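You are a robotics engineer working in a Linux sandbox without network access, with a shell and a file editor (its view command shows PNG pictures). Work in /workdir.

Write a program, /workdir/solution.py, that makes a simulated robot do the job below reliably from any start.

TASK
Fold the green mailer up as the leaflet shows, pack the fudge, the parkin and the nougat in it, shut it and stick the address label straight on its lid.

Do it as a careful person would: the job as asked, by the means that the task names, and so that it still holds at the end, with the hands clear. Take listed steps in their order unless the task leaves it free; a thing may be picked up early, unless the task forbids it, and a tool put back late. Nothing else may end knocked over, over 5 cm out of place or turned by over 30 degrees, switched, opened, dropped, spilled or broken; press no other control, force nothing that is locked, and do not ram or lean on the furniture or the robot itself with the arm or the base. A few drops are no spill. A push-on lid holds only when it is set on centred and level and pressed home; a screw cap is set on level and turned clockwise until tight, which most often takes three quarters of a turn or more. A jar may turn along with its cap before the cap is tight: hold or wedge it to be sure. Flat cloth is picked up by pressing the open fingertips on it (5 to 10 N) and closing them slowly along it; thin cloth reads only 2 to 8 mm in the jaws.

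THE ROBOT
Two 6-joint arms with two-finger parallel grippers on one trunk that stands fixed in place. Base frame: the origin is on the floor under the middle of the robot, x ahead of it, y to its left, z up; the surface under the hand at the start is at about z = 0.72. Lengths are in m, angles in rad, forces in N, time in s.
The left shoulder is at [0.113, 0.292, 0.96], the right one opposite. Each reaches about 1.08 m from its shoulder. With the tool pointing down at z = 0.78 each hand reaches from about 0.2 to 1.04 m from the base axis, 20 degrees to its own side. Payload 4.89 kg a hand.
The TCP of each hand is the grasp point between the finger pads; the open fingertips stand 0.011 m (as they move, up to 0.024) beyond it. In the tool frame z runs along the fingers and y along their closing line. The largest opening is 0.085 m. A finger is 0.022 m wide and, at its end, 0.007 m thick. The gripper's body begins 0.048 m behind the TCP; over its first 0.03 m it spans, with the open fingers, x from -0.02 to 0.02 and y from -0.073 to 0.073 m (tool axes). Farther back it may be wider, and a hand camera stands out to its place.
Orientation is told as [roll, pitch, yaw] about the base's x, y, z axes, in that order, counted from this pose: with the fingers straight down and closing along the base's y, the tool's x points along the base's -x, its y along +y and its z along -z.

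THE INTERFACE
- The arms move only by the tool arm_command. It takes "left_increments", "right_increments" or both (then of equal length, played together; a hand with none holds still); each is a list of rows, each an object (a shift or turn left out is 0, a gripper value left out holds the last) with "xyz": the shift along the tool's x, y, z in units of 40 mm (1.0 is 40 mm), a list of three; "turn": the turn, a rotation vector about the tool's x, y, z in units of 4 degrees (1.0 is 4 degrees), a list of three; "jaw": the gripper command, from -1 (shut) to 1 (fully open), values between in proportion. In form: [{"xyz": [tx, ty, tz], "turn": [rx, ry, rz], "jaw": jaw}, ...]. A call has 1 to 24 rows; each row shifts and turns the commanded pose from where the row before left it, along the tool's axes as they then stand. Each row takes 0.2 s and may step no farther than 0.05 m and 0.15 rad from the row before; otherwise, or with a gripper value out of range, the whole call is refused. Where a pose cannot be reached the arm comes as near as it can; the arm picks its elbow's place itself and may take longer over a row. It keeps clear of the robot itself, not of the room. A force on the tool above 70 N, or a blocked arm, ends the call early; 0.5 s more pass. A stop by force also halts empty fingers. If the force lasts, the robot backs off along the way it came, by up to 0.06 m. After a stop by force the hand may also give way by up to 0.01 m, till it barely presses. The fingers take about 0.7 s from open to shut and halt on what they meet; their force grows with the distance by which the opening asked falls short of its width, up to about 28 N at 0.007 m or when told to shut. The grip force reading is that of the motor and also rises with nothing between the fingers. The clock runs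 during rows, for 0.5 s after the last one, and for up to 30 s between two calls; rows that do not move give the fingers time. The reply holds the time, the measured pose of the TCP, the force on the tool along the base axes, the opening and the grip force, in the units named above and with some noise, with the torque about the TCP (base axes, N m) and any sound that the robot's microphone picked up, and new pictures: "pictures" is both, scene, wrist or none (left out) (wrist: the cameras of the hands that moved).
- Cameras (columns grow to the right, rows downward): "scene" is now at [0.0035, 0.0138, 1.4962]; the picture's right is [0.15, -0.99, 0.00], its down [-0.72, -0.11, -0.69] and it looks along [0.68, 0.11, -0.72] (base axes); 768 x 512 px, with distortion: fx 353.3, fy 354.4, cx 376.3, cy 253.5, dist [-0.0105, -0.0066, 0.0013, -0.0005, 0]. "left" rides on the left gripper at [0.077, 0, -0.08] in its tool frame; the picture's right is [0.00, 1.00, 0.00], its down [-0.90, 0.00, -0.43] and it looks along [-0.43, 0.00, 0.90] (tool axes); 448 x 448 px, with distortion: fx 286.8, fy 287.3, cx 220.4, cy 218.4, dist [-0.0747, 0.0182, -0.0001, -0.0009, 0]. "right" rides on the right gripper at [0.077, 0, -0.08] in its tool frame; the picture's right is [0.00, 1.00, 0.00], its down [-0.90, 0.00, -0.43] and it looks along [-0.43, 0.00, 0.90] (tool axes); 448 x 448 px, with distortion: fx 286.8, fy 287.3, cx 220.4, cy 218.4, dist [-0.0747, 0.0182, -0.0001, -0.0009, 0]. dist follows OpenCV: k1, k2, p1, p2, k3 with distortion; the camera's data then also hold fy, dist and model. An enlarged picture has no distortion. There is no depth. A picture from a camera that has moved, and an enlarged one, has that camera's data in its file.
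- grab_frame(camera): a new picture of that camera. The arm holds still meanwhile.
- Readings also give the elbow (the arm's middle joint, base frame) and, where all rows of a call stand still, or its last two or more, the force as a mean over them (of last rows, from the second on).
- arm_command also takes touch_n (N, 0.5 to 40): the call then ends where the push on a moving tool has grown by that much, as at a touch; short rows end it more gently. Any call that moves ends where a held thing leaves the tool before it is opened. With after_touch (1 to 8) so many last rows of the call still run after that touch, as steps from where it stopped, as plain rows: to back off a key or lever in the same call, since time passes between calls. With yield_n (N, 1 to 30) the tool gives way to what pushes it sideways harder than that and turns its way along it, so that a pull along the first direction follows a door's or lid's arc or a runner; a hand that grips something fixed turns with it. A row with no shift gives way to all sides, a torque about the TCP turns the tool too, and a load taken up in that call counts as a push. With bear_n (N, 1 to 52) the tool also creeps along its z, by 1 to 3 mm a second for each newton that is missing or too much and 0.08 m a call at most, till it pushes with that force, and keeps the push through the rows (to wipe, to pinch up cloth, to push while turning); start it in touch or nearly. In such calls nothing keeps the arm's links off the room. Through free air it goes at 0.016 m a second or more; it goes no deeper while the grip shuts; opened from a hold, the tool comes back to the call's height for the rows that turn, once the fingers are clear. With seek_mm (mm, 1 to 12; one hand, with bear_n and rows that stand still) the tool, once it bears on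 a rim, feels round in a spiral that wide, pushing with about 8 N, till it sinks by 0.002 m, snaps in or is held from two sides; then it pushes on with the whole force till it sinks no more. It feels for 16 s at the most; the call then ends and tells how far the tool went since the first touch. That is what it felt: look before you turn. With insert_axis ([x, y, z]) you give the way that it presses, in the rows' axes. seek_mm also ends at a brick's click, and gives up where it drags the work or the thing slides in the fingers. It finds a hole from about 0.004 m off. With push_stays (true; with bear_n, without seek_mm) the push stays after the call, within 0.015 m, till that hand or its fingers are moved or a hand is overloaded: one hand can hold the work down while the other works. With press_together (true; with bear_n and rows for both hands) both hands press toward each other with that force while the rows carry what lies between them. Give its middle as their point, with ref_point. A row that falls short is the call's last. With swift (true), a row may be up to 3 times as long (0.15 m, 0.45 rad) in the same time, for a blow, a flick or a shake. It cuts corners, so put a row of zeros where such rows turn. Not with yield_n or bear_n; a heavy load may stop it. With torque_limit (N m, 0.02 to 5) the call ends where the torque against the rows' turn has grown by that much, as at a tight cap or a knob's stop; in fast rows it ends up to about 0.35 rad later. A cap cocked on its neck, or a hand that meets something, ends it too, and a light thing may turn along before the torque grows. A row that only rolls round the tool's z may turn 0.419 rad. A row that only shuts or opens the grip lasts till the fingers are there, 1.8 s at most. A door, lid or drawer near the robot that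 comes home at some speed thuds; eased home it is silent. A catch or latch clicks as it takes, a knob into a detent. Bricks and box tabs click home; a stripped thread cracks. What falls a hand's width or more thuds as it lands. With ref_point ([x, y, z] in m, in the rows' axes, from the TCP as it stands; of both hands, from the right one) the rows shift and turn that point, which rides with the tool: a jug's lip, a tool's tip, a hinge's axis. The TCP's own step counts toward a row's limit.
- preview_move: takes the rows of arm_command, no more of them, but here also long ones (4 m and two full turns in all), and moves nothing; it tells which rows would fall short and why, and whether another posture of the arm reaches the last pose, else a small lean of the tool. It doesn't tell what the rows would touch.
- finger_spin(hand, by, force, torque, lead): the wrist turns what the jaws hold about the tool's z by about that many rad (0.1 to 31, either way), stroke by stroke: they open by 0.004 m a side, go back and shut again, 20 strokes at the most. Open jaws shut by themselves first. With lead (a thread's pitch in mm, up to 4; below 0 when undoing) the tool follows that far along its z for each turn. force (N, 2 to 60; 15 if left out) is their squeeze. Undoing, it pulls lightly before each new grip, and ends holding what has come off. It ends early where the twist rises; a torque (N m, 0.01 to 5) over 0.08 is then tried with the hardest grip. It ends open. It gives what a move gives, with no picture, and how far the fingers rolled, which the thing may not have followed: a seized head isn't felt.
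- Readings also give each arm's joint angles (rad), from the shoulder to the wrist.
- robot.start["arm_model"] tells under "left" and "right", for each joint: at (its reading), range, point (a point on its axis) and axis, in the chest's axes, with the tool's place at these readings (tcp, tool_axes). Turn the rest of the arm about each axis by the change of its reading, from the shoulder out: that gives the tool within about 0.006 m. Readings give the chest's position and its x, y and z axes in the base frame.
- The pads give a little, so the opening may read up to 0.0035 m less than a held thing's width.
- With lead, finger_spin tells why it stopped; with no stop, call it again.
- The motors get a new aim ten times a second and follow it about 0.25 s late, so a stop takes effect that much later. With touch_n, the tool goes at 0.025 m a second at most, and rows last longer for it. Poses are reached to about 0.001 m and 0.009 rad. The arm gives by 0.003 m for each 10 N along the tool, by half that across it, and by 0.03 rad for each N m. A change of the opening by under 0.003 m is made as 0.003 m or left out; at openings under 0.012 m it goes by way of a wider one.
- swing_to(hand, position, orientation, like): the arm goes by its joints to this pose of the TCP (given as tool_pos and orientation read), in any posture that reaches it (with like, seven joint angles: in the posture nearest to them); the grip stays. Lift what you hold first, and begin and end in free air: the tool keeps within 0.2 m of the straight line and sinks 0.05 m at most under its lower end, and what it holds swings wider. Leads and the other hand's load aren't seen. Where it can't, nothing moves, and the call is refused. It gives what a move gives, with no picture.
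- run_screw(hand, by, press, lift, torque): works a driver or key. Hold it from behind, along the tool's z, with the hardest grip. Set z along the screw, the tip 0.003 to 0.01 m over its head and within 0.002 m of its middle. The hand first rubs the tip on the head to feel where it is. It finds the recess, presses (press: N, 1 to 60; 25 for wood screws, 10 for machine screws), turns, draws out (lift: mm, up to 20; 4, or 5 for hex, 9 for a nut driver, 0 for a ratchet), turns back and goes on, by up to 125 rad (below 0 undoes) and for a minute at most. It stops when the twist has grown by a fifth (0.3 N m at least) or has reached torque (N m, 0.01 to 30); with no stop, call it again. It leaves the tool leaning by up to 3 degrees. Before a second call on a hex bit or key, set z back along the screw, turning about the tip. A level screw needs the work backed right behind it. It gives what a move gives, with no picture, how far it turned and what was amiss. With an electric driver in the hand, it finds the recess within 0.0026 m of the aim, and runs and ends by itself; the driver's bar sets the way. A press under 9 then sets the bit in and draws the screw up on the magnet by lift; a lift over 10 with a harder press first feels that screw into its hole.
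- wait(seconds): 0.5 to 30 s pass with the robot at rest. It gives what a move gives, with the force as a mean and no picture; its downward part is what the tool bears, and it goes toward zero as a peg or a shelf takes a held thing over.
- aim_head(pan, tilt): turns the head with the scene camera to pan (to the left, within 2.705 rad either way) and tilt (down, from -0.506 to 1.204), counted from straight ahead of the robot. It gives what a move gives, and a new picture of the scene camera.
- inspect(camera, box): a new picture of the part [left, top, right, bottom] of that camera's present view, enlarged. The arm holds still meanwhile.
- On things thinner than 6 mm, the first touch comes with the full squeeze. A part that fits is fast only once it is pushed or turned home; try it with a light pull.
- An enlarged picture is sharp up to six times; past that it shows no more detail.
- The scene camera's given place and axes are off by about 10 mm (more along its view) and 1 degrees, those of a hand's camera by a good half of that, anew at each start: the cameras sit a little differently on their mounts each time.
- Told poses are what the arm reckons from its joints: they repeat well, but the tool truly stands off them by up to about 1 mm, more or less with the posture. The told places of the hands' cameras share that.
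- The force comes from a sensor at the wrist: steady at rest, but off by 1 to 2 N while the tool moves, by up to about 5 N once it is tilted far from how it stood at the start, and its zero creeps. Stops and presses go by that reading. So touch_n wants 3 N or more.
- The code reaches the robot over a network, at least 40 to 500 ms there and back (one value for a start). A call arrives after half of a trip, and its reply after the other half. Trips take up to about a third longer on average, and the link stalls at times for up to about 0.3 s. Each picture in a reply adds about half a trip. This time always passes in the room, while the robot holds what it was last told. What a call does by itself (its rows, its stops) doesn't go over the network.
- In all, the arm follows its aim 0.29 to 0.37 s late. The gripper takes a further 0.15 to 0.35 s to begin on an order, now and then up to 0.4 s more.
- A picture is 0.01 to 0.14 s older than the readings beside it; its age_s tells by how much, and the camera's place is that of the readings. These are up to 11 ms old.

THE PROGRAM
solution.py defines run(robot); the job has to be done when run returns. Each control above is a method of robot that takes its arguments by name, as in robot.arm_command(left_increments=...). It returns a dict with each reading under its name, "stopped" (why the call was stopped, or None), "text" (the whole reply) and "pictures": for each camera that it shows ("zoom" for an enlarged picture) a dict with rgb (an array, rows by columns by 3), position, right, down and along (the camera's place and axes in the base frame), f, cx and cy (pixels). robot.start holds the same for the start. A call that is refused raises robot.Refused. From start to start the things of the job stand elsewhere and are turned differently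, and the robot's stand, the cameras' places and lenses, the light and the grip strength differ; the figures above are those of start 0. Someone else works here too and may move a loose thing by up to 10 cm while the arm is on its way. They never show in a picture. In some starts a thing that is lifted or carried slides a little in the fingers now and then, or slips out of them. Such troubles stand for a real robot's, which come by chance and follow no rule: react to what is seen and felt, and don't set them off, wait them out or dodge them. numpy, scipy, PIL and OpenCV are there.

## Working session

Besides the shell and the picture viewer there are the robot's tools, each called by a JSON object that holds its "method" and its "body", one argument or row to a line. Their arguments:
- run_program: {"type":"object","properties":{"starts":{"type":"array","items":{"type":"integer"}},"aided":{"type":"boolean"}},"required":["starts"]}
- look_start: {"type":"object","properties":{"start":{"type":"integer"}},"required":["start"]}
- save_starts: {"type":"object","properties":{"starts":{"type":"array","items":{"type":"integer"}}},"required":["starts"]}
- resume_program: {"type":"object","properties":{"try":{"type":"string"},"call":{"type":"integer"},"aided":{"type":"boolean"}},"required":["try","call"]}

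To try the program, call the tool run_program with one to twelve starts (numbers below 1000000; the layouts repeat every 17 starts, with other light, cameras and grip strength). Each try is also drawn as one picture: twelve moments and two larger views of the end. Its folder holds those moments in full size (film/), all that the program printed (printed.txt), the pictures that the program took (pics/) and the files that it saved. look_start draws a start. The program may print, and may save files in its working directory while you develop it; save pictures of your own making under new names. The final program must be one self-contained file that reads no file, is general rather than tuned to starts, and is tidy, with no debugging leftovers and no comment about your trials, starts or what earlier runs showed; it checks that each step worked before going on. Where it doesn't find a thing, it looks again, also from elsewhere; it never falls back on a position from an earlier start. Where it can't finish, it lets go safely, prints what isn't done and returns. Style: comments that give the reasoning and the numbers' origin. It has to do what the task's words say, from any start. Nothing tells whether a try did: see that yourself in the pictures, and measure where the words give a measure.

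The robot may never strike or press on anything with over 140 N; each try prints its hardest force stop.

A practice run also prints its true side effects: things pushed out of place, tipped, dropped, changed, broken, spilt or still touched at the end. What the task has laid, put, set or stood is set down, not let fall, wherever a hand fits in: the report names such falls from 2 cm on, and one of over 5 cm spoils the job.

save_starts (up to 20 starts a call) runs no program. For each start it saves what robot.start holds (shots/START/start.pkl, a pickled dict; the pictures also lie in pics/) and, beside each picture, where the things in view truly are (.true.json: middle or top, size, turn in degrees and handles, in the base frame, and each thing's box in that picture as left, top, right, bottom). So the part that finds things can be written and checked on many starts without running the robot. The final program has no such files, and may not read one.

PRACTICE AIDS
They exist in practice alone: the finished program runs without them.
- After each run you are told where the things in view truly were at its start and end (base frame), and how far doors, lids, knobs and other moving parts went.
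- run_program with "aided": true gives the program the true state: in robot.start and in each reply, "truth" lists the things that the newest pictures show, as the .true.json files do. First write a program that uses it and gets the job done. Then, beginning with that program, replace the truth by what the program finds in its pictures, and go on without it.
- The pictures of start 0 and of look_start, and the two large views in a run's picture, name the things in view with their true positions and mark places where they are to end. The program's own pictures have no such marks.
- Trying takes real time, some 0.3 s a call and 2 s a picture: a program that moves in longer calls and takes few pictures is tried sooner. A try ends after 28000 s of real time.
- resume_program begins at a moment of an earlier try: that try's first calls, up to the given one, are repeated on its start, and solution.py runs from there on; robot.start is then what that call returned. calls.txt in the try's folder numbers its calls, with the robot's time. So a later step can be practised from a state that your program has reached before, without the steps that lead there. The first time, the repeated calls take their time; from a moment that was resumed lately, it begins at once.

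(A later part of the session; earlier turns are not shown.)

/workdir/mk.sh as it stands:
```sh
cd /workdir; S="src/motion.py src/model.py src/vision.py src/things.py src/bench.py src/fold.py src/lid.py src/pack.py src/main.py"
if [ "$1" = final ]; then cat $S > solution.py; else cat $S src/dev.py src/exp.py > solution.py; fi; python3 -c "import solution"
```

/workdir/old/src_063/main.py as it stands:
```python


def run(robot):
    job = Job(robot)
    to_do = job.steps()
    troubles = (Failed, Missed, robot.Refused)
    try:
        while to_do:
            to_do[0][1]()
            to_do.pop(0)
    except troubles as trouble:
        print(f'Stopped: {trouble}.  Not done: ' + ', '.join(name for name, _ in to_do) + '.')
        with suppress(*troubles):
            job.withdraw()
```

```bash
cd /workdir && cat src/bench.py src/fold.py
```

```text
# ---------------------------------------------------------------------------
# What all steps share: looking at the mailer, holding it, trying again
# ---------------------------------------------------------------------------

CLEAR = TABLE + 140         # fingertips pass over the walls, the sweets and the feeder
PARK = {hand: tip_pose(vec(400, -520 * SIDE[hand], TABLE + 300), 0) for hand in HANDS}    # out of the camera's way
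ATTEMPTS = 4


def within_reach(hand, pose):
    """The pose, drawn toward the middle of the hand's range as far as it takes."""
    way = (vec(450, -300 * SIDE[hand], 0) - pose.tcp) * (1, 1, 0)
    return next(option for option in (pose.shifted(t * way) for t in np.linspace(0, 1, 21)) if reaches(hand, option))


class Bench:
    def __init__(self, robot):
        self.arms = Arms(robot)
        self.eyes = Eyes(self.arms)
        self.box = None     # the mailer's frame
        self.folds = {}     # the angle of each crease that has been worked
        self.locked = set()     # the sides whose tabs have clicked home
        self.loose = {}     # where the creases of a side that is under way would spring back to

    def park(self, *hands):
        away = {hand: PARK[hand] for hand in hands or HANDS if np.linalg.norm(self.arms.aim[hand].tcp - PARK[hand].tcp) > 10}
        if away:
            self.arms.travel(away, CLEAR)

    def withdraw(self):
        """Set down what the hands hold, end any press, and get them out of the way."""
        arms = self.arms
        for hand in HANDS:
            if arms.holds(hand):
                arms.feel(hand, (TABLE + 2 - arms.aim[hand].tip[2]) * UP)
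                arms.jaws(hand, arms.opening(hand) + 15)
            arms.let_up(hand)
        self.park()

    def look_down(self, hand, point, spin=0., height=300.):
        """A picture of the hand's camera from over this point."""
        tip = vec(*point[:2], TABLE + height)
        self.arms.travel({hand: within_reach(hand, tip_pose(tip, wrist_middle(hand, tip) + spin, OPEN))}, tip[2])
        return self.eyes.grab(hand)

    def overviews(self):
        """Pictures of the table: from the head, then from each hand in turn."""
        self.park()
        yield self.eyes.grab('scene')
        for hand in HANDS:
            view = self.look_down(hand, vec(650, -300 * SIDE[hand]), height=340)
            self.park()
            yield view

    def picture(self, box, *states):
        return self.eyes.zoom(box.to_world(np.vstack([mailer_points(folds) for folds in states])))

    def find_blank(self):
        for view in self.overviews():
            box = search_mailer(view, {})
            if box:
                box, _ = fit_mailer([view], box, {})
                if Outline(view, box, {}).agreement(12) > 0.7:    # loosely: the camera's error is not known yet
                    return box
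        raise Failed('the mailer is not to be seen')

    def calibrate(self):
        """The cameras sit up to 10 mm and 1 degree off on their mounts, and the folding
        needs 2 mm.  The flat blank is their target: a hand that sees it with its wrist
        turned both ways tells its true place, and with that the head's error."""
        for _ in range(ATTEMPTS):
            box = self.find_blank()
            views = [self.picture(box, {})]
            places = [fit_mailer(views, box, {})[0]]
            for hand in HANDS:
                for spin in (-80, 80):
                    view = self.look_down(hand, box.at(*MIDDLE), spin)
                    views.append(view)
                    places.append(fit_mailer([view], cover_mailer(view, {}, [box]), {})[0])
                self.park(hand)
            self.box, _ = fit_mailer(views, places[0], {}, apart=places)
            # If the blank was moved meanwhile, the pictures do not agree with each other.
            again, _ = fit_mailer([self.picture(box, {})], places[0], {})
            if gap_between(again, places[0]) < 1.5 and min(Outline(view, self.box, {}).agreement(2) for view in views) > 0.6:
                self.eyes.errors.update({view.camera: view.error for view in views})
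                return
        raise Failed('the pictures of the blank do not agree')

    def see(self, **expected):
        """Park the hands and find the mailer again: where it was, or else anywhere.
        The creases named have been worked, and should rest at these angles."""
        self.park()
        expected.update(self.loose)
        hoped = {**self.folds, **expected}
        free = set(expected) if self.locked else {'front', 'back', 'lid', *expected} & set(hoped)
        yaws = self.box.yaw + np.arange(-60, 61, 10)    # once shut, it looks the same from behind
        guesses = (search_mailer(view, folds, yaws) for view in self.overviews() for folds in (hoped, self.folds))
        for guess in filter(None, chain([self.box], guesses)):
            view = self.picture(guess, hoped, self.folds)
            box, folds = fit_mailer([view], guess, hoped, free)
            for name in expected:
                folds[name] = best_fold(view, box, folds, name)
            box, folds = fit_mailer([view], box, folds, free)
            if Outline(view, box, folds).agreement() > 0.62:
                self.box, self.folds = box, folds
                return view
        raise Failed('the mailer is not to be seen')

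    def check(self):
        """A glance past the arms: is the mailer still in its place?"""
        view = self.picture(self.box, self.folds)
        box, _ = fit_mailer([view], self.box, self.folds, reaches=(6, 4, 3, 2))
        if gap_between(box, self.box) > 6 or Outline(view, box, self.folds).agreement() < 0.5:
            raise Missed('the mailer has been moved')
        self.box = box

    def achieve(self, step, done, trouble, **expected):
        """Do a step, and look whether it is done; if not, do it again."""
        for _ in range(ATTEMPTS):
            try:
                step()
                self.see(**expected)
            except Missed:
                self.withdraw()
                self.see(**{name: self.folds.get(name, 0) for name in expected})
            if done():
                return
        raise Failed(trouble)

    def come_down(self, hand, pose):
        """Come down to a pose from above, softly, in case something is in the way."""
        if self.arms.go(hand, pose, touch_n=7.):
            raise Missed('the hand met something')

    def onto_mailer(self, hand, pose):
        """Go over the pose, see that the mailer has not been moved, and come down."""
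        self.arms.travel({hand: raised(hand, pose, max(CLEAR - 40, pose.tip[2] + 30))}, CLEAR)
        self.check()
        self.come_down(hand, pose)

    def pin(self, hand, pose, force):
        self.onto_mailer(hand, pose.shifted(10 * UP))
        if not self.arms.press(hand, force):
            raise Missed('the mailer was not under the hand')
        self.check()

    def slide(self, hand, spot, by, force):
        """Press on a thing at this spot and draw it along the table.  The fingers lean
        the way that it goes, as far as they must to reach and to clear the mailer."""
        poses = (tip_pose(spot, wrist_yaw(hand, spot, heading(by), period), 0, lean, heading(by), -UP)
                 for lean in range(0, 51, 10) for period in (180, 360))
        pose = next((pose for pose in poses if min(clearance(hand, pose.shifted(z * UP), self.box, self.folds) for z in (0, 60)) > 0), None)
        if pose is None:
            raise Failed('a thing lies out of reach')
        self.arms.travel({hand: pose.shifted(40 * UP)}, CLEAR)
        if self.arms.feel(hand, -44 * UP):
            pressed = self.arms.aim[hand].shifted(-force / 2 * UP)
            self.arms.go(hand, pressed, pressed.shifted(by), step=8)
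        self.arms.let_up(hand)


# ---------------------------------------------------------------------------
# Folding the tray
# ---------------------------------------------------------------------------

PRY = 56.                   # opening of the jaws that raise a flap
# A crease sets slowly: held for 8 s, it springs back to 0.6 of its bend.  Front and
# back wall can be bent until their ears meet the side flaps, and then rest at 80 degrees.
DWELL = 8.
WALL_BEND, EAR_BEND, WING_BEND, TUCK_BEND, LID_BACK = 143., 148., 165., 85., -30.
SHUT = 83.                  # a lid that its tuck does not hold springs back to 70 degrees or less


class Flap:
    """All that hangs on one crease of the base, taken as one stiff panel."""

    def __init__(self, box, facing, distance, length, mirror=1):
        self.heading, self.mirror = box.yaw + facing, mirror
        self.out, self.along = level(self.heading), level(self.heading + 90 * mirror)
        self.crease = box.origin + distance * self.out + CARD / 2 * UP
        self.length = length
        self.pried = min(22., length / 6)    # how high its edge is lifted by friction

    def point(self, radius, angle, along):
        """A point on its outer face when it is raised by angle."""
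        ray, normal = (cos(a) * self.out + sin(a) * UP for a in (angle, angle - 90))
        return self.crease + along * self.along + radius * ray + CARD / 2 * normal

    def pusher(self, point, yaw, lean=0.):
        """Fingers side by side along the crease, leaning outward, with the middle
        of their tips' inner edge at point."""
        return tip_pose(point, yaw, PRY, lean, self.heading, corner=-self.out)

    def prier(self, point, yaw, finger, skew, roll):
        """Open fingers with the outer corner of one (+1 or -1 along the crease) at
        point; skew turns finger +1 ahead of the other, and roll raises it."""
        return tip_pose(point, yaw + skew * self.mirror, PRY, roll, self.heading - 90 * self.mirror,
                        corner=finger * self.along - self.out)

    def sweep(self, along, yaw, angles, lean):
        """Poses that push it through these angles.  While it is flatter than the
        fingers, its free edge rides on their side, held by friction and so by a
        squeeze along the card, until the push is steeper than the friction angle
        of 30 degrees.  Later the tips push on its face, and low down, where they
        bend no other crease."""
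        poses = []
        for angle in angles:
            tilt = min(lean, angle / 3)
            depth = np.interp(angle, (10, 50), (self.pried - 2, 12))
            squeeze = np.interp(self.length * sin(angle), (30, 70), (2, 0.5))
            if angle < 90 - tilt:
                point = self.point(self.length - squeeze, angle, along) - depth * (sin(tilt) * self.out + cos(tilt) * UP)
            else:
                radius = self.length - squeeze - depth
                point = self.point(np.interp(angle, (100, 130), (radius, min(radius, 95))), angle, along)
            poses.append(self.pusher(point, yaw, tilt))
        return poses

    def bend(self, along, yaw, angles, lean):
        radius = min(self.length - 12.5, 95)
        return [self.pusher(self.point(radius, angle, along), yaw, lean) for angle in angles]


def front_flap(box, mirror):
    return Flap(box, -90, HALF_DEPTH, 72.6, mirror)


def back_flap(box):
    return Flap(box, 90, HALF_DEPTH, 264.)


def side_flap(box, side):
    return Flap(box, 90 - 90 * side, HALF_LENGTH, 152., side)


def plan_front(box):
    """Of the ways to pin the base and raise the front wall, that which leaves most
    room between the arms: (room, hand, mirror, yaw, the other hand's pose).  The
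    finger that pries keeps clear of the thumb notch, and the pin is in line with it."""
    plans = []
    for hand, mirror, flip, spin, away in product(HANDS, (-1, 1), (0, 180), (0, 90, 180, 270), (45, 90, 135)):
        other, flap, spot = OTHER[hand], front_flap(box, mirror), box.at(22 * mirror, 28, CARD)
        pin = tip_pose(spot, wrist_yaw(other, spot, box.yaw + spin), 0, 15, box.yaw + away)
        yaw = wrist_yaw(hand, box.origin, flap.heading + flip)
        poses = [flap.prier(flap.point(flap.length + 12, 0, 25), yaw, 1, 6, roll) for roll in (0, 10)]
        gap = min(arm_gap(**{hand: pose, other: pin}) for pose in poses + flap.sweep(-10, yaw, (20, 70, 110, WALL_BEND), 15))
        if reaches(other, pin.shifted(60 * UP)) and reaches(hand, poses[0].shifted(60 * UP)):
            plans.append((gap, hand, mirror, yaw, pin))
    return max(plans, key=lambda plan: plan[0], default=(-1e3,))


def plan_drag(box, ways, along=0.):
    """The first of these ways that a hand can follow with the front wall in its grip,
    this far along it and below the thumb notch: (way, hand, poses), or None."""
    for way in ways:
        middle = way[len(way) // 2]
        for hand, flip in product(sorted(HANDS, key=lambda hand: SIDE[hand] * middle.origin[1]), (0, 180)):
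            offset = wrist_yaw(hand, middle.origin, middle.yaw + flip) - middle.yaw
            poses = [tip_pose(at.at(along, -HALF_DEPTH, 32), at.yaw + offset) for at in (box, *way)]
            if all(abs(pose.yaw - wrist_middle(hand, pose.tcp)) < 160 and reaches(hand, pose.shifted(50 * UP)) for pose in poses):
                return way, hand, poses
    return None


class Folder(Bench):
    def pry(self, hand, flap, along, yaw, squeeze):
        """Get a finger below the edge of a flap that lies flat, and return the flap's
        angle then.  No fingertip fits under the card, so one finger is pressed against
        the edge and lifts it by friction while the other stays down on the table,
        ready to take over."""
        arms, half, lift = self.arms, PRY / 2 + FINGER, flap.pried
        corner = flap.point(flap.length + 9, 0, along + half)
        start = flap.prier(corner, yaw, 1, 6, 0)
        arms.travel({hand: start.shifted(25 * UP)}, CLEAR)
        if not arms.feel(hand, -31 * UP) or arms.measured(hand).tip[2] > TABLE + 6:
            raise Missed('the fingers did not find the table')
        floor = arms.measured(hand).tip[2]
        arms.go(hand, arms.aim[hand].shifted(3 * UP), arms.aim[hand].at_height(floor + 0.1))
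        free = arms.force(hand)
        while (arms.force(hand) - free) @ flap.out < 3:     # a touch that builds up no force was a rub on the table
            beyond = (arms.aim[hand].tcp - start.tcp) @ flap.out + 20
            if beyond < 1 or not arms.feel(hand, -beyond * flap.out, 4, 1):
                raise Missed("the fingers did not find the card's edge")
            edge = corner + arms.aim[hand].tcp - start.tcp
            arms.go(hand, arms.aim[hand].shifted(-squeeze * flap.out))
        flap.crease = flap.crease + ((edge - corner) @ flap.out + 9) * flap.out

        def held(height):
            return edge + height * UP - (squeeze + height ** 2 / (2 * flap.length)) * flap.out
        roll = np.degrees(np.arcsin((lift - 1) / (2 * half)))
        low = held(lift) - 2 * half * cos(roll) * flap.along - (lift - 1) * UP
        arms.go(hand, *[flap.prier(held(t * lift), yaw, 1, 6, t * roll) for t in steps(0, 1, 2.5 / lift)[1:]])
        arms.go(hand, flap.prier(held(lift), yaw, 1, 0, roll), flap.prier(low, yaw, -1, -6, roll), swing=3)
        return np.degrees(np.arcsin((lift + 8) / flap.length))

    def take_up(self, hand, flap, angle, along, yaw, lean, squeeze=3.):
        """Get the fingers behind a flap that rests at this angle, and return its angle then."""
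        if flap.length * sin(angle) < flap.pried + 8:
            angle = self.pry(hand, flap, along, yaw, squeeze)
            self.arms.go(hand, *flap.sweep(along, yaw, [angle], lean), swing=3)
        else:
            pose, = flap.sweep(along, yaw, [angle], lean)
            self.arms.travel({hand: pose.shifted(30 * flap.out)}, max(CLEAR, pose.tip[2] + 40))
            self.arms.go(hand, pose, step=10)
        return angle

    def set_wall(self, hand, flap, angle, along, yaw, lean):
        """Bend a wall well past upright, let its crease set, and ease it back."""
        self.arms.go(hand, *flap.sweep(along, yaw, steps(angle, WALL_BEND, 3 if flap.length > 100 else 6), lean))
        self.arms.call('wait', seconds=DWELL)
        back = flap.bend(along, yaw, steps(WALL_BEND, 70, 10), lean)
        self.arms.go(hand, *back, back[-1].shifted(lean * 2 * flap.out))

    def raise_front(self):
        gap, *plan = plan_front(self.box)
        if gap < 10:
            raise Missed('the front wall is out of reach')
        hand, mirror, yaw, pin = plan
        self.pin(OTHER[hand], pin, 45)      # the card slides unless the pin's friction outdoes the squeeze
        flap = front_flap(self.box, mirror)
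        angle = self.take_up(hand, flap, self.folds.get('front', 0), -10, yaw, 15, squeeze=4)
        self.set_wall(hand, flap, angle, -10, yaw, 15)
        self.arms.let_up(OTHER[hand])

    def drag(self, plan):
        """Take the mailer by its front wall and slide it along a planned way."""
        if plan is None:
            raise Failed('no hand can slide the mailer to a free place')
        arms, (_, hand, poses) = self.arms, plan
        self.onto_mailer(hand, poses[0].jaws(60))
        arms.jaws(hand, 0)
        stopped = arms.opening(hand) < 1 or arms.go(hand, *poses[1:], step=20, swing=4)
        arms.jaws(hand, 60)
        turned = arms.aim[hand].yaw - poses[0].yaw
        offset = turn(turned * UP) @ (self.box.origin - poses[0].tcp)
        self.box = Frame(vec(*(arms.aim[hand].tcp + offset)[:2], TABLE), wrap(self.box.yaw + turned))
        if stopped:
            raise Missed('the front wall slipped from the fingers')

    def raise_back(self):
        """The back wall is raised by the far edge of the tuck.  The lid comes down over
        the base when it is bent, so the pin stands on the left flap."""
        spot = self.box.at(-158, -22, CARD)
        self.pin('left', tip_pose(spot, wrist_yaw('left', spot, self.box.yaw), 0, 35, self.box.yaw + 180, -UP), 30)
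        flap, yaw = back_flap(self.box), self.box.yaw + 270
        angle = self.take_up('right', flap, self.folds.get('back', 0), 10, yaw, 30)
        self.set_wall('right', flap, angle, 10, yaw, 30)
        self.arms.go('right', tip_pose(self.box.at(320, 170, 130), 90))     # round the lid's wing
        self.arms.let_up('left')

    def face(self, name, folds, x, y):
        """Where a spot of the blank lies on a panel's outer face, and the face's normal."""
        point, beyond = self.box.to_world(placed(name, folds, np.array([(x, y, -CARD / 2), (x, y, -CARD / 2 - 1)])))
        return point, beyond - point

    def against(self, name, angle, spot, lean, toward):
        """Shut fingers with their tips against the outer face of a panel that is folded by
        angle, at this spot of the blank; they lean toward a heading in the mailer's frame."""
        point, normal = self.face(name, {**self.folds, name: angle}, *spot)
        pose = tip_pose(point, self.box.yaw - SQUARE, 0, lean, self.box.yaw + toward)
        return pose.shifted(abs(normal @ pose.axes[:, :2]) @ (11, FINGER) * normal)

    def pin_base(self, hand):
        side = SIDE[hand]
        spot = self.box.at(45 * side, -2, CARD)
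        self.pin(hand, tip_pose(spot, self.box.yaw + 90 + 90 * side, 0, 8, self.box.yaw + 90 - 90 * side), 25)

    def fold_ears(self, hand):
        """Turn in the ears on this hand's side.  At the back the fingers lean far out
        at first, to pass under the lid's wing."""
        arms, side = self.arms, SIDE[hand]
        self.pin_base(OTHER[hand])
        for wall, end in (('front', -1), ('back', 1)):
            name = f'{hand} {wall} ear'

            def pose(angle):
                lean, swung = (np.interp(angle, (0, 45, 90, 150), knots) for knots in ((57, 55, 38, 20), (-20, 0, 20, 25)))
                if wall == 'front':
                    lean, swung = 15, -40 + angle / 2.5
                return self.against(name, angle, (144 * side, 88 * end), lean, 90 - side * (90 + end * swung))
            if self.folds.get(name, 0) < 72:
                start = pose(0).shifted(self.box.way(0, 14 * end))
                arms.travel({hand: start.shifted(self.box.way(60 * side, 0, 45))}, TABLE + 100)
                arms.go(hand, start, *map(pose, steps(0, EAR_BEND, 8)))
                arms.call('wait', seconds=DWELL)
                arms.go(hand, *map(pose, steps(EAR_BEND, 70, 15)), pose(70).shifted(self.box.way(90 * side, 0, 70)))
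        arms.let_up(OTHER[hand])

    def rolled(self, side, angle, radius, outer=90.):
        """A point on an inner wall that is rolled in by angle while the outer wall is
        raised by outer.  Of the two creases at the top the outer one gives first."""
        hand, top = HANDS[side > 0], min(90, 0.7 * angle)
        folds = {hand + ' outer': outer, hand + ' top': top, hand + ' inner': angle - top}
        return self.face(hand + ' inner', folds, side * (183 + radius), -20)[0]

    def straddle(self, side, angle, creased=False):
        """Jaws across a side wall: one fingertip on the inner wall, which is rolled
        in by angle, the other outside the outer wall.  An open finger curls up when
        it is pushed end on, so the hand leans to take the push on its pad.  A wall that
        is creased already sags outward, and is taken shorter so that its edge can't slip by."""
        out = self.box.way(side, 0)
        if creased:
            lean, gap, radius = np.interp(angle, (84, 115), (25, 0)), 0.5, np.interp(angle, (130, 160), (48, 63))
        else:
            lean, gap, radius = np.interp(angle, (90, 120, 150), (25, 18, 0)), np.interp(angle, (84, 100, 145), (5, 3, 0.5)), 63
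        inner = self.rolled(side, angle, radius)
        inner[2] = max(inner[2], TABLE + 17.5)      # from 160 degrees on, the wall rides up on its tabs
        opening = (HALF_LENGTH + CARD / 2 + gap - (inner - self.box.origin) @ out) / cos(lean)
        middle = inner + opening / 2 * (cos(lean) * out - sin(lean) * UP)
        return tip_pose(middle, self.box.yaw + 90, opening, lean, heading(out))

    def draw_walls_up(self, hand):
        """Hold the front and the back wall upright with one hand: its open fingers
        press on the tops of two ears and drag them toward each other."""
        arms, side = self.arms, SIDE[hand]

        def pose(z, opening):
            return tip_pose(self.box.at(102 * side, -1, z), self.box.yaw + 90 + 90 * side, opening)
        arms.travel({hand: pose(86, OPEN)}, CLEAR)
        if not arms.feel(hand, -16 * UP):
            raise Missed('the ears were not under the hand')
        top = arms.measured(hand).tip[2] - TABLE
        arms.go(hand, *[pose(top - 3 + t * (68 - top), OPEN - 33 * t) for t in np.linspace(0, 1, 9)])
        arms.hold_down(hand, 14)

    def raise_side(self, hand, first):
        """Raise a side flap, begin to roll its inner half in, and bring the jaws across it."""
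        arms, side, other = self.arms, SIDE[hand], OTHER[hand]
        self.pin_base(other)
        flap, yaw = side_flap(self.box, side), self.box.yaw + 90 + 90 * side
        angle = self.take_up(hand, flap, self.folds.get(hand + ' outer', 0), -20, yaw, 15)
        self.box = Frame(self.box.origin + flap.crease - side_flap(self.box, side).crease, self.box.yaw)
        self.loose = {hand + ' outer': 27, hand + ' top': 0}
        if first:       # crease it and lay it back, so that it does not push the unpinned mailer away
            arms.go(hand, *flap.sweep(-20, yaw, [*steps(angle, 55, 4), *steps(55, 27, 5)], 15))
            arms.let_up(other)
            self.draw_walls_up(other)
        arms.go(hand, *flap.sweep(-20, yaw, steps(30 if first else angle, 88, 4), 15))
        arms.go(hand, *[flap.pusher(self.rolled(side, a, 60), yaw, 15 - a / 4) for a in steps(0, 60, 8)])
        # A quarter turn about the finger that lies on the card, while the jaws open fully.
        turning = np.linspace((0, PRY, 60), (90, OPEN - 1, 72), 13)[1:]
        arms.go(hand, *[tip_pose(self.rolled(side, roll, 62) + (11 * cos(spin) + (opening / 2 + FINGER) * sin(spin)) * flap.out,
                                 yaw - side * spin, opening) for spin, opening, roll in turning])
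        arms.go(hand, self.straddle(side, 84), step=5, swing=4)
        if first:
            arms.insist(other, arms.aim[other].at_height(TABLE + 72))

    def regain_side(self, hand, first, outer, roll):
        """Bring the jaws across a side wall that has sprung back half rolled: the inner
        finger presses the roll down until the outer one is below its top, and that one
        then sets it upright.  This pushes the mailer, so the other hand keeps its hold."""
        side = SIDE[hand]
        if first:
            self.draw_walls_up(OTHER[hand])
        else:
            self.pin_base(OTHER[hand])
        upright = self.straddle(side, 84, creased=True)
        sprung = self.rolled(side, min(roll, 174 - outer), 48, outer) - self.rolled(side, 84, 48)
        self.arms.travel({hand: upright.shifted(sprung + self.box.way(12 * side, 0, 12))}, CLEAR + 40)
        self.arms.go(hand, upright.shifted(self.box.way(side * (WALL * cos(outer) + 8), 0, -17 * cos(outer))), upright, step=5)

    def fold_side(self, hand):
        """Raise a side wall, roll its inner half in over the ears, and push its tabs
        into the slots.  The roll jams on the ears unless front and back wall stand
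        upright; for the first side the other hand has to hold them so."""
        arms, side, first = self.arms, SIDE[hand], not self.locked
        outer, top = (self.folds.get(f'{hand} {crease}', 0) for crease in ('outer', 'top'))
        creased = outer > 70 or outer + top > 90
        if creased:
            self.regain_side(hand, first, outer, top)
        else:
            self.raise_side(hand, first)
        self.loose = {hand + ' outer': 48, hand + ' top': 105}      # about 0.6 of upright, and of the full roll
        way = [self.straddle(side, 84).shifted(self.box.way(55 * side, 0, 20)), self.straddle(side, 84, creased)]
        with suppress(Missed):
            for angle in (100, 115, 130, 145, 160, 170):
                way.append(self.straddle(side, angle, creased))
                arms.insist(hand, way[-1], step=4, swing=3)
                if arms.opening(hand) > way[-1].opening + 8:
                    raise Missed('the roll jams')
            self.push_tabs(hand)
        # A wall that has not locked springs back, and would wedge between jaws that rose
        # straight up.  So they undo the roll and follow it outward.
        for pose in way[::-1]:
            with suppress(Overloaded):
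                arms.insist(hand, pose, step=10)
        arms.go(hand, arms.aim[hand].at_height(CLEAR))
        arms.let_up(OTHER[hand])

    def push_tabs(self, hand):
        """Squeeze the rolled wall, which brings its tabs over the slots, and push it down.
        The pads begin to slide at about 30 N, with the arm 12 mm behind its aim; each
        stroke takes the tabs a little deeper, until both click."""
        arms, side = self.arms, SIDE[hand]
        home = self.straddle(side, 180).jaws(0).shifted(self.box.way(-0.7 * side, 0, 1))
        for _ in range(2 * ATTEMPTS):
            arms.insist(hand, home, step=2)
            if arms.opening(hand) > 13:     # the tabs stick on the floor: ease them by lifting
                arms.insist(hand, home.shifted(4 * UP), step=1)
            if arms.opening(hand) < 7:      # not three layers of card
                return
            if arms.opening(hand) < 13:
                for depth in (14, 18, 21, 24):
                    clicked = arms.clicks >= 2
                    arms.insist(hand, home.shifted(-depth * UP), step=2)
                    if clicked:
                        break
                arms.insist(hand, replace(arms.aim[hand], tcp=arms.measured(hand).tcp), step=5)
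            arms.insist(hand, arms.aim[hand].jaws(arms.opening(hand) + 11))
            if arms.clicks >= 2:
                self.locked.add(hand)
                self.loose = {}
                self.folds.update({'front': 89.5, 'back': 89.5, hand + ' front ear': 90, hand + ' back ear': 90,
                                   hand + ' outer': 90, hand + ' top': 82, hand + ' inner': 98})
                return
            arms.insist(hand, home.jaws(arms.aim[hand].opening))
```

```bash
cd /workdir && cat src/pack.py src/main.py
```

```text
# ---------------------------------------------------------------------------
# The sweets and the label, and the job as a whole
# ---------------------------------------------------------------------------

# Sweets are carried just over the others, and lifted over the wall only at the last.
LOW, OVER_WALL = TABLE + 30, TABLE + 90
LANE = 265.                 # this far left of the mailer's middle, gripper and camera pass the lid's wing
LID_TOP = 75.
LABEL_SHIFT = 18.           # the leaflet shows the label this far right of the lid's middle
# The hand comes to the label 32 degrees from level; any flatter, and the forearm
# would meet the table.
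LABEL_DIP = 32.
LABEL_FELT = 0.15           # shut jaws read more than this with the label between them


def sweet_grip(sweet, name, yaw):
    """The left hand's grip: tips 3 mm up, and 12 mm off the middle toward the camera,
    so that the gripper's body stays clear of the open lid."""
    return tip_pose(sweet.origin + 3 * UP - 12 * level(yaw), yaw, SWEETS[name][1])


def label_grip(label, flip, back=15., opening=0.):
    """The right hand's grip on the label's near right corner, or drawn back from it."""
    tip = label.at(36, -15.3 - back * cos(LABEL_DIP), back * sin(LABEL_DIP))
    return tip_pose(tip, label.yaw + flip, 0, 90 - LABEL_DIP, label.yaw - 90).jaws(opening)


def peeled(label, flip):
    """That grip with the label's right third curled up.  Peeled from its side like this
    it comes off with no force, whereas a straight pull tips the feeder."""
    return label_grip(label, flip).turned(label.at(LABEL[0] / 6, 0), label.way(0, -14))


class Job(Folder):
    def __init__(self, robot):
        super().__init__(robot)
        self.goal = None        # where the mailer is folded
        self.packed = []

    # -- the sweets ---------------------------------------------------------

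    def find_sweet(self, name):
        """Each patch of its colour is looked at enlarged, and else by the left hand from above."""
        for view in self.overviews():
            guesses = patches(view, wrapper_mask(view, name), TABLE + SWEET_HEIGHT / 2)
            closer = chain((self.eyes.zoom(guess[None], 90) for guess in guesses),
                           (self.look_down('left', guess) for guess in guesses))
            for guess, close in zip([*guesses, *guesses], closer):
                sweet = find_sweet(close, name, self.floor_at(guess))
                if sweet:
                    return sweet
        raise Failed(f'the {name} is not to be seen')

    def floor_at(self, point):
        """The height of what a sweet lies on at this point."""
        x, y, _ = abs(self.box.to_local(point))
        if x < 35 and y < 45:
            return TABLE + CARD + SWEET_HEIGHT * len(self.packed)
        return TABLE + CARD * (x < HALF_LENGTH and y < HALF_DEPTH)

    def can_grip(self, name, sweet):
        grip = sweet_grip(sweet, name, wrist_yaw('left', sweet.origin, sweet.yaw, 180)).jaws(SWEETS[name][1] + 18)
        return min(clearance('left', grip.shifted(z * UP), self.box, self.folds) for z in (0, 60, 120)) > 0

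    def draw_out(self, name, sweet):
        """Slide a sweet that can't be gripped where it lies: toward the middle of the mailer
        if it has fallen into it, and else toward the free table on its left."""
        if self.floor_at(sweet.origin) > TABLE:
            by = (self.box.origin - sweet.origin) * (1, 1, 0)
        else:
            self.park()
            room = Room(self.eyes.grab('scene'), self.box, [sweet])
            by = room.free_shift(sweet_points(sweet, name), self.goal.at(-380, 100) - sweet.origin, room.to_anything)
        self.slide('left', sweet.origin + SWEET_HEIGHT * UP, by, 8)

    def pick(self, name, sweet):
        """Grip a sweet across its width and lift it a little."""
        arms, width = self.arms, SWEETS[name][1]
        for _ in range(ATTEMPTS):
            if not self.can_grip(name, sweet):
                self.draw_out(name, sweet)
                raise Missed('it had to be drawn out')
            yaw = wrist_yaw('left', sweet.origin, sweet.yaw, 180)
            arms.travel({'left': sweet_grip(sweet, name, yaw).jaws(OPEN).at_height(CLEAR)}, CLEAR)
            before, sweet = sweet, find_sweet(self.eyes.grab('left'), name, sweet.origin[2])
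            if sweet is None:
                raise Missed('it is no longer there')
            if np.linalg.norm(sweet.origin - before.origin) < 15:
                break
        grip = sweet_grip(sweet, name, yaw + wrap(sweet.yaw - yaw, 180))
        arms.go('left', grip.jaws(width + 18).shifted(40 * UP))
        self.come_down('left', grip.jaws(width + 18))
        arms.jaws('left', width - 5)
        if abs(arms.opening('left') - width + 1) > 3 or arms.go('left', arms.aim['left'].shifted(12 * UP), step=10):
            arms.jaws('left', width + 18)
            raise Missed('the grip did not take')

    def carry(self, name, *poses):
        arms, width = self.arms, SWEETS[name][1]
        if arms.go('left', *[pose.jaws(width - 5) for pose in poses], step=25, swing=6) or arms.opening('left') < width - 4:
            raise Missed('it slipped from the fingers')

    def set_down(self, name, pose, *by_way_of):
        self.carry(name, *by_way_of, pose.shifted(8 * UP))
        self.arms.feel('left', -11 * UP, 3, 1)
        self.arms.jaws('left', SWEETS[name][1] + 12)
        self.arms.go('left', self.arms.aim['left'].shifted(30 * UP))

    def move_aside(self, name, sweet, way):
        """Lay a sweet on a free spot of the table, left of the goal and off the blank's way."""
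        self.park()
        room = Room(self.eyes.grab('scene'), self.box, [sweet])
        spots = self.goal.to_world(list(product(range(-330, -700, -20), range(-80, 320, 20), [0])))
        free = np.minimum(room.at(spots, room.to_anything), room.at(spots, room.to_blank([self.goal, *way])) - 15)
        spot = spots[np.argmax(np.minimum(free, 90) - np.linalg.norm(spots - sweet.origin, axis=1) / 20 - 99 * (spots[:, 0] > 830))]
        self.pick(name, sweet)
        put = sweet_grip(Frame(spot, 0), name, wrist_yaw('left', spot, self.arms.aim['left'].yaw, 180))
        self.carry(name, self.arms.aim['left'].at_height(LOW), put.at_height(LOW))
        self.set_down(name, put)

    def lay_ready(self, name):
        """Make sure that a sweet lies where the hands that fold pass it, and where the lid
        will neither hide it nor bar the way to it."""
        for _ in range(ATTEMPTS + 2):
            sweet = self.find_sweet(name)
            x, y, _ = self.goal.to_local(sweet_points(sweet, name)).T
            if self.goal.to_local(sweet.origin)[0] < -LANE and ((x < -300) | (y > 110)).all():
                return
            try:
                self.move_aside(name, sweet, [])
            except Missed:
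                self.withdraw()
        raise Failed(f'the {name} is in the way')

    def pack(self, name):
        """The sweets are stacked in the middle, where neither the wings nor the tuck meet them."""
        arms = self.arms
        for _ in range(ATTEMPTS + 2):
            try:
                self.put_back()
                self.pick(name, self.find_sweet(name))
                if abs(self.box.to_local(arms.aim['left'].tip)[0]) > HALF_LENGTH:
                    self.bring_beside(name)
                place = Frame(self.box.at(0, 4, CARD + SWEET_HEIGHT * len(self.packed)), self.box.yaw + 90)
                put = sweet_grip(place, name, place.yaw)
                put = put.shifted(-self.slid(name) * level(place.yaw))
                self.set_down(name, put, arms.aim['left'].at_height(OVER_WALL), put.at_height(OVER_WALL))
                arms.go('left', put.at_height(OVER_WALL).jaws(OPEN), put.at_height(CLEAR).shifted(self.box.way(0, -14)).jaws(OPEN))
                sweet = find_sweet(self.eyes.grab('left'), name, place.origin[2])
                arms.go('left', arms.aim['left'].shifted(self.box.way(-LANE, -20)))
                if sweet and (abs(place.to_local(sweet.origin)[:2]) < (9, 15)).all() and abs(wrap(sweet.yaw - place.yaw, 180)) < 10:
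                    self.packed.append(name)
                    return
            except Missed:
                self.withdraw()
                self.see()
        raise Failed(f'the {name} is not in the mailer')

    def bring_beside(self, name):
        """Carry the sweet round the lid's wing to the left wall, and see that the mailer is still there."""
        low = self.arms.aim['left'].at_height(LOW)
        x, y, _ = self.box.to_local(low.tip)
        self.carry(name, low, low.shifted(self.box.way(min(0, -LANE - x), 0)), tip_pose(self.box.at(-LANE, 10, LOW - TABLE), self.box.yaw + 90))
        try:
            self.check()
        except Missed:
            self.set_down(name, self.arms.aim['left'].at_height(TABLE + 3))
            raise
        self.carry(name, tip_pose(self.box.at(-200, -8, LOW - TABLE), self.box.yaw + 90))

    def slid(self, name):
        """How far the sweet has slid lengthwise between the fingers."""
        pose = self.arms.aim['left']
        held = find_sweet(self.eyes.grab('left'), name, pose.tip[2] - 3)
        return np.clip((held.origin - pose.tip) @ level(pose.yaw) - 12, -20, 20) if held else 0.

    # -- the label ----------------------------------------------------------

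    def find_label(self):
        for view in self.overviews():
            for guess in patches(view, label_mask(view), FEEDER_TOP):
                label = find_label(self.eyes.zoom(guess[None], 90))
                if label:
                    return label
        raise Failed('the label is not to be seen')

    def peel_label(self, place):
        """Take the label off the feeder; returns the grip's flip."""
        arms, label = self.arms, self.find_label()
        flip = next((flip for flip in (180, 0) if reaches('right', peeled(label, flip), *[
            label_grip(at, flip, back).shifted(z * UP) for at in (label, place) for back in (15, 55) for z in (0, 80)])), None)
        if flip is None:
            raise Failed('the label is out of reach')
        for _ in range(ATTEMPTS):
            arms.travel({'right': label_grip(label, flip, 70, OPEN).shifted(70 * UP)}, TABLE + 200)
            before, label = label, find_label(self.eyes.grab('right'))
            if label is None:
                raise Missed('it is no longer there')
            if gap_between(label, before) < 15:
                break
        arms.go('right', label_grip(label, flip, 55, 50))
        arms.settle('right')
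        self.come_down('right', label_grip(label, flip, 15, 50))
        arms.jaws('right', 0)
        grip, slack = arms.aim['right'], arms.force('right')
        if arms.opening('right') > LABEL_FELT:
            arms.insist('right', peeled(label, flip), swing=2)
            arms.insist('right', peeled(label, flip).shifted(6 * UP), step=1)
            if (slack - arms.force('right'))[2] < 6:
                arms.insist('right', grip.shifted(30 * UP), step=8, swing=4)
                arms.insist('right', grip.shifted(80 * UP), step=20)
                return flip
            arms.insist('right', grip, swing=2)
        arms.jaws('right', 50)
        arms.go('right', label_grip(label, flip, 70, 50))
        raise Missed('it did not come off')

    def lay_label(self, place, flip):
        """The label sticks where it first lies flat, so it is lowered just once.  Until
        then only its far edge slides on the lid, and it can be put straight."""
        arms = self.arms
        arms.insist('right', label_grip(place, flip).shifted(80 * UP), step=20, swing=4)
        arms.settle('right')
        aim = place
        for _ in range(ATTEMPTS):
            arms.insist('right', label_grip(aim, flip).shifted(20 * UP), step=5, swing=2)
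            label = hanging_label(self.eyes.zoom(place.origin[None], 110), place)
            if label is None and arms.opening('right') < LABEL_FELT:
                raise Failed('the label slipped from the fingers')
            if label is None or gap_between(label, place) < 6:
                break
            aim = Frame(place.to_world(label.to_local(aim.origin)), aim.yaw + wrap(place.yaw - label.yaw))
        arms.insist('right', label_grip(aim, flip), step=5)
        arms.travel({'left': tip_pose(place.at(-8, 18, 25), place.yaw, 0, 20, place.yaw + 180)}, CLEAR)
        arms.go('left', arms.aim['left'].shifted(-15 * UP))
        arms.press('left', 6)
        arms.jaws('right', 12)
        arms.insist('right', label_grip(aim, flip, 55, 12), step=5)
        arms.let_up('left')
        self.park('right')
        for x, y in product((-33, 0, 33), (31, 0, -31)):
            arms.go('left', tip_pose(place.at(x, y, 6), place.yaw + 90))
            arms.feel('left', -14 * UP, 6)
            arms.go('left', arms.aim['left'].at_height(place.origin[2] + 8))

    def stick_label(self):
        for _ in range(ATTEMPTS):
            place = Frame(self.box.at(LABEL_SHIFT, 0, LID_TOP), self.box.yaw)
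            try:
                flip = self.peel_label(place)
                break
            except Missed:
                self.withdraw()
                self.see()
        else:
            raise Failed('the label does not come off the feeder')
        self.lay_label(place, flip)
        view = self.see()
        label = find_label(view, place.origin[2])
        if label is None or gap_between(label, place) > 12:
            raise Failed('the label is not straight on the lid')

    # -- the job ------------------------------------------------------------

    def workplace(self):
        """Where the mailer is folded: square in front of the robot, or as far left as it
        takes to give the right hand room beside the feeder.  It is then turned so that
        the right hand still reaches the tuck, and set so that the table is under its flaps."""
        room = Room(self.eyes.grab('scene'), self.box)
        beside = np.array(list(product(range(100, 320, 10), range(-100, 200, 10), [0])))
        goals = [Frame(vec(max(480, room.front + 80 + 0.8 * y), y, TABLE), SQUARE - y / 6) for y in range(0, 151, 10)]
        return max(goals, key=lambda goal: min(room.at(goal.to_world(beside), room.to_things).min(), 20))

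    def make_room(self):
        """Clear the workplace and the way to it of sweets, and bring the front wall within
        reach.  Returns the plan for sliding the mailer there."""
        for _ in range(3 * ATTEMPTS):
            sweets = {name: self.find_sweet(name) for name in SWEETS}
            self.park()
            room = Room(self.eyes.grab('scene'), self.box, sweets.values())
            plan = plan_drag(self.box, room.ways(self.box, self.goal))
            way = [Frame(self.box.at(0, -40), self.box.yaw), *(plan[0] if plan else next(room.ways(self.box, self.goal)))]
            swept = room.to_blank(way)
            hindering = [name for name in SWEETS if room.at(sweet_points(sweets[name], name), swept).min() < 10]
            try:
                if hindering:
                    self.move_aside(hindering[0], sweets[hindering[0]], way)
                elif 'front' not in self.folds and plan_front(self.box)[0] < 10:
                    middle = self.box.at(*MIDDLE)
                    by = room.free_shift(self.box.to_world(RIM[RIM_CUT]), self.goal.at(*MIDDLE) - middle, room.to_things)
                    self.slide(HANDS[int(middle[1] < 0)], middle + CARD * UP, by, 20)
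                else:
                    return plan
            except Missed:
                self.withdraw()
            self.see()
        raise Failed('there is no room to fold the mailer')

    def put_back(self):
        """Slide the mailer back to its place if someone has moved it."""
        if gap_between(self.box, self.goal) > 35:
            self.drag(plan_drag(self.box, [[self.goal]], -60))      # beside the sweets
            self.see()

    def work(self, step, done, trouble, **expected):
        self.achieve(lambda: (self.put_back(), step()), done, trouble, **expected)

    def find_mailer(self):
        self.calibrate()
        self.goal = self.workplace()

    def front_wall(self):
        self.achieve(lambda: (self.make_room(), self.raise_front()), lambda: self.folds['front'] > 72,
                     'the front wall does not stay up', front=82)

    def square_up(self):
        self.achieve(lambda: self.drag(self.make_room()), lambda: gap_between(self.box, self.goal) < 15,
                     'the mailer does not follow the hand')
        for name in SWEETS:
            self.lay_ready(name)

    def back_wall(self):
        self.work(self.raise_back, lambda: self.folds['back'] > 68, 'the back wall does not stay up', back=80, lid=0)

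    def ears(self, hand):
        ears = {f'{hand} {wall} ear': 85 for wall in ('front', 'back')}
        self.work(partial(self.fold_ears, hand), lambda: min(self.folds[name] for name in ears) > 72,
                  'an ear does not stay in', **ears)

    def side_wall(self, hand):
        self.arms.clicks = 0
        self.work(partial(self.fold_side, hand), lambda: hand in self.locked, 'a side wall does not lock')

    def wing(self, hand):
        self.work(partial(self.fold_wing, hand), lambda: self.folds[hand + ' wing'] > 88, 'a wing does not stay in',
                  **{hand + ' wing': 97})

    def tuck(self):
        self.work(partial(self.work_lid, self.crease_tuck), lambda: self.folds.get('tuck', 0) > 32,
                  'the tuck does not stay bent')

    def lid(self):
        def step():
            if self.folds['lid'] > 15:
                self.work_lid(self.reopen_lid)
            if self.folds['tuck'] < 32:
                self.work_lid(self.crease_tuck)
            self.work_lid(self.shut_lid)
        self.work(step, lambda: self.folds['lid'] > SHUT, 'the lid does not stay shut')

    def steps(self):
        return [('finding the mailer', self.find_mailer),
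                ('the front wall', self.front_wall),
                ('turning the mailer', self.square_up),
                ('the back wall', self.back_wall),
                *[(f'the {hand} ears', partial(self.ears, hand)) for hand in HANDS],
                *[(f'the {hand} side', partial(self.side_wall, hand)) for hand in HANDS[::-1]],
                *[(f'packing the {name}', partial(self.pack, name)) for name in SWEETS],
                *[(f'the {hand} wing', partial(self.wing, hand)) for hand in HANDS],
                ('the tuck', self.tuck),
                ('shutting the lid', self.lid),
                ('the label', self.stick_label)]


def run(robot):
    job = Job(robot)
    to_do = job.steps()
    try:
        while to_do:
            to_do[0][1]()
            to_do.pop(0)
    except Exception as trouble:    # whatever went wrong, the hands must not stay on the work
        print(f'Stopped: {trouble}.  Not done: ' + ', '.join(name for name, _ in to_do) + '.')
        with suppress(Failed, Missed, robot.Refused):
            job.withdraw()
```

```bash
cd /workdir; ls tmp | head -80; awk 'length>125 {print FILENAME": "FNR": "length}' src/{motion,model,vision,things,bench,fold,lid,pack,main}.py | wc -l; cat sum.sh
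```

```text
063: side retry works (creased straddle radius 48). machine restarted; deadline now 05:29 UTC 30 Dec
a.png
b.png
blank.npy
clear.py
col.py
col2.py
dry.py
exp_a.py
fake.py
l1.py
lay.py
m.png
m0.png
m1.png
m2.png
m3.png
moved.py
p1.py
p2.py
p3.py
plan.py
rect.py
s1.py
s2.py
s3.py
s4.py
s5.py
s6.py
s7.py
side.py
sn.py
sol_dev_backup.py
stage_01_call1.pkl
t1.py
top.py
top.txt
v1.py
v2.py
v3.py
v4.py
v5.py
v6.py
vt.py
20
# sum.sh RUN -> one summary per start
for d in runs/$1_*; do echo "== $d $(grep '=====' $d/log.txt | tail -n 1 | cut -c1-40) | $(grep '^!! Missed\|Failed:' $d/log.txt | sed 's/!! Missed: //' | sort | uniq -c | tr -s ' ' | tr '\n' ';') minagree $(grep '\] see:' $d/log.txt | grep -o 'float32([0-9.]*' | cut -c9- | sort | head -n 1) $(grep -o 'the hardest at [0-9]* N' $d/log.txt | tail -n 1) $(grep 'hanging_label' $d/log.txt | sed 's/.*label: //; s/array//; s/np.float64//' | tr -s ' ' | tr '\n' ' ')"; done
```

```bash
cd /workdir && sed -i 's/143., 148., 165., 85., -30\./143., 148., 165., 85., -26./' src/fold.py && grep -n 'LID_BACK =' src/fold.py && sh mk.sh && tail -3 solution.py
```

```text
11:WALL_BEND, EAR_BEND, WING_BEND, TUCK_BEND, LID_BACK = 143., 148., 165., 85., -26.
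    except Exception as e:
        log('===== FAILED',traceback.format_exc()[-700:]); print('FAILED',repr(e))
LAST=99
```

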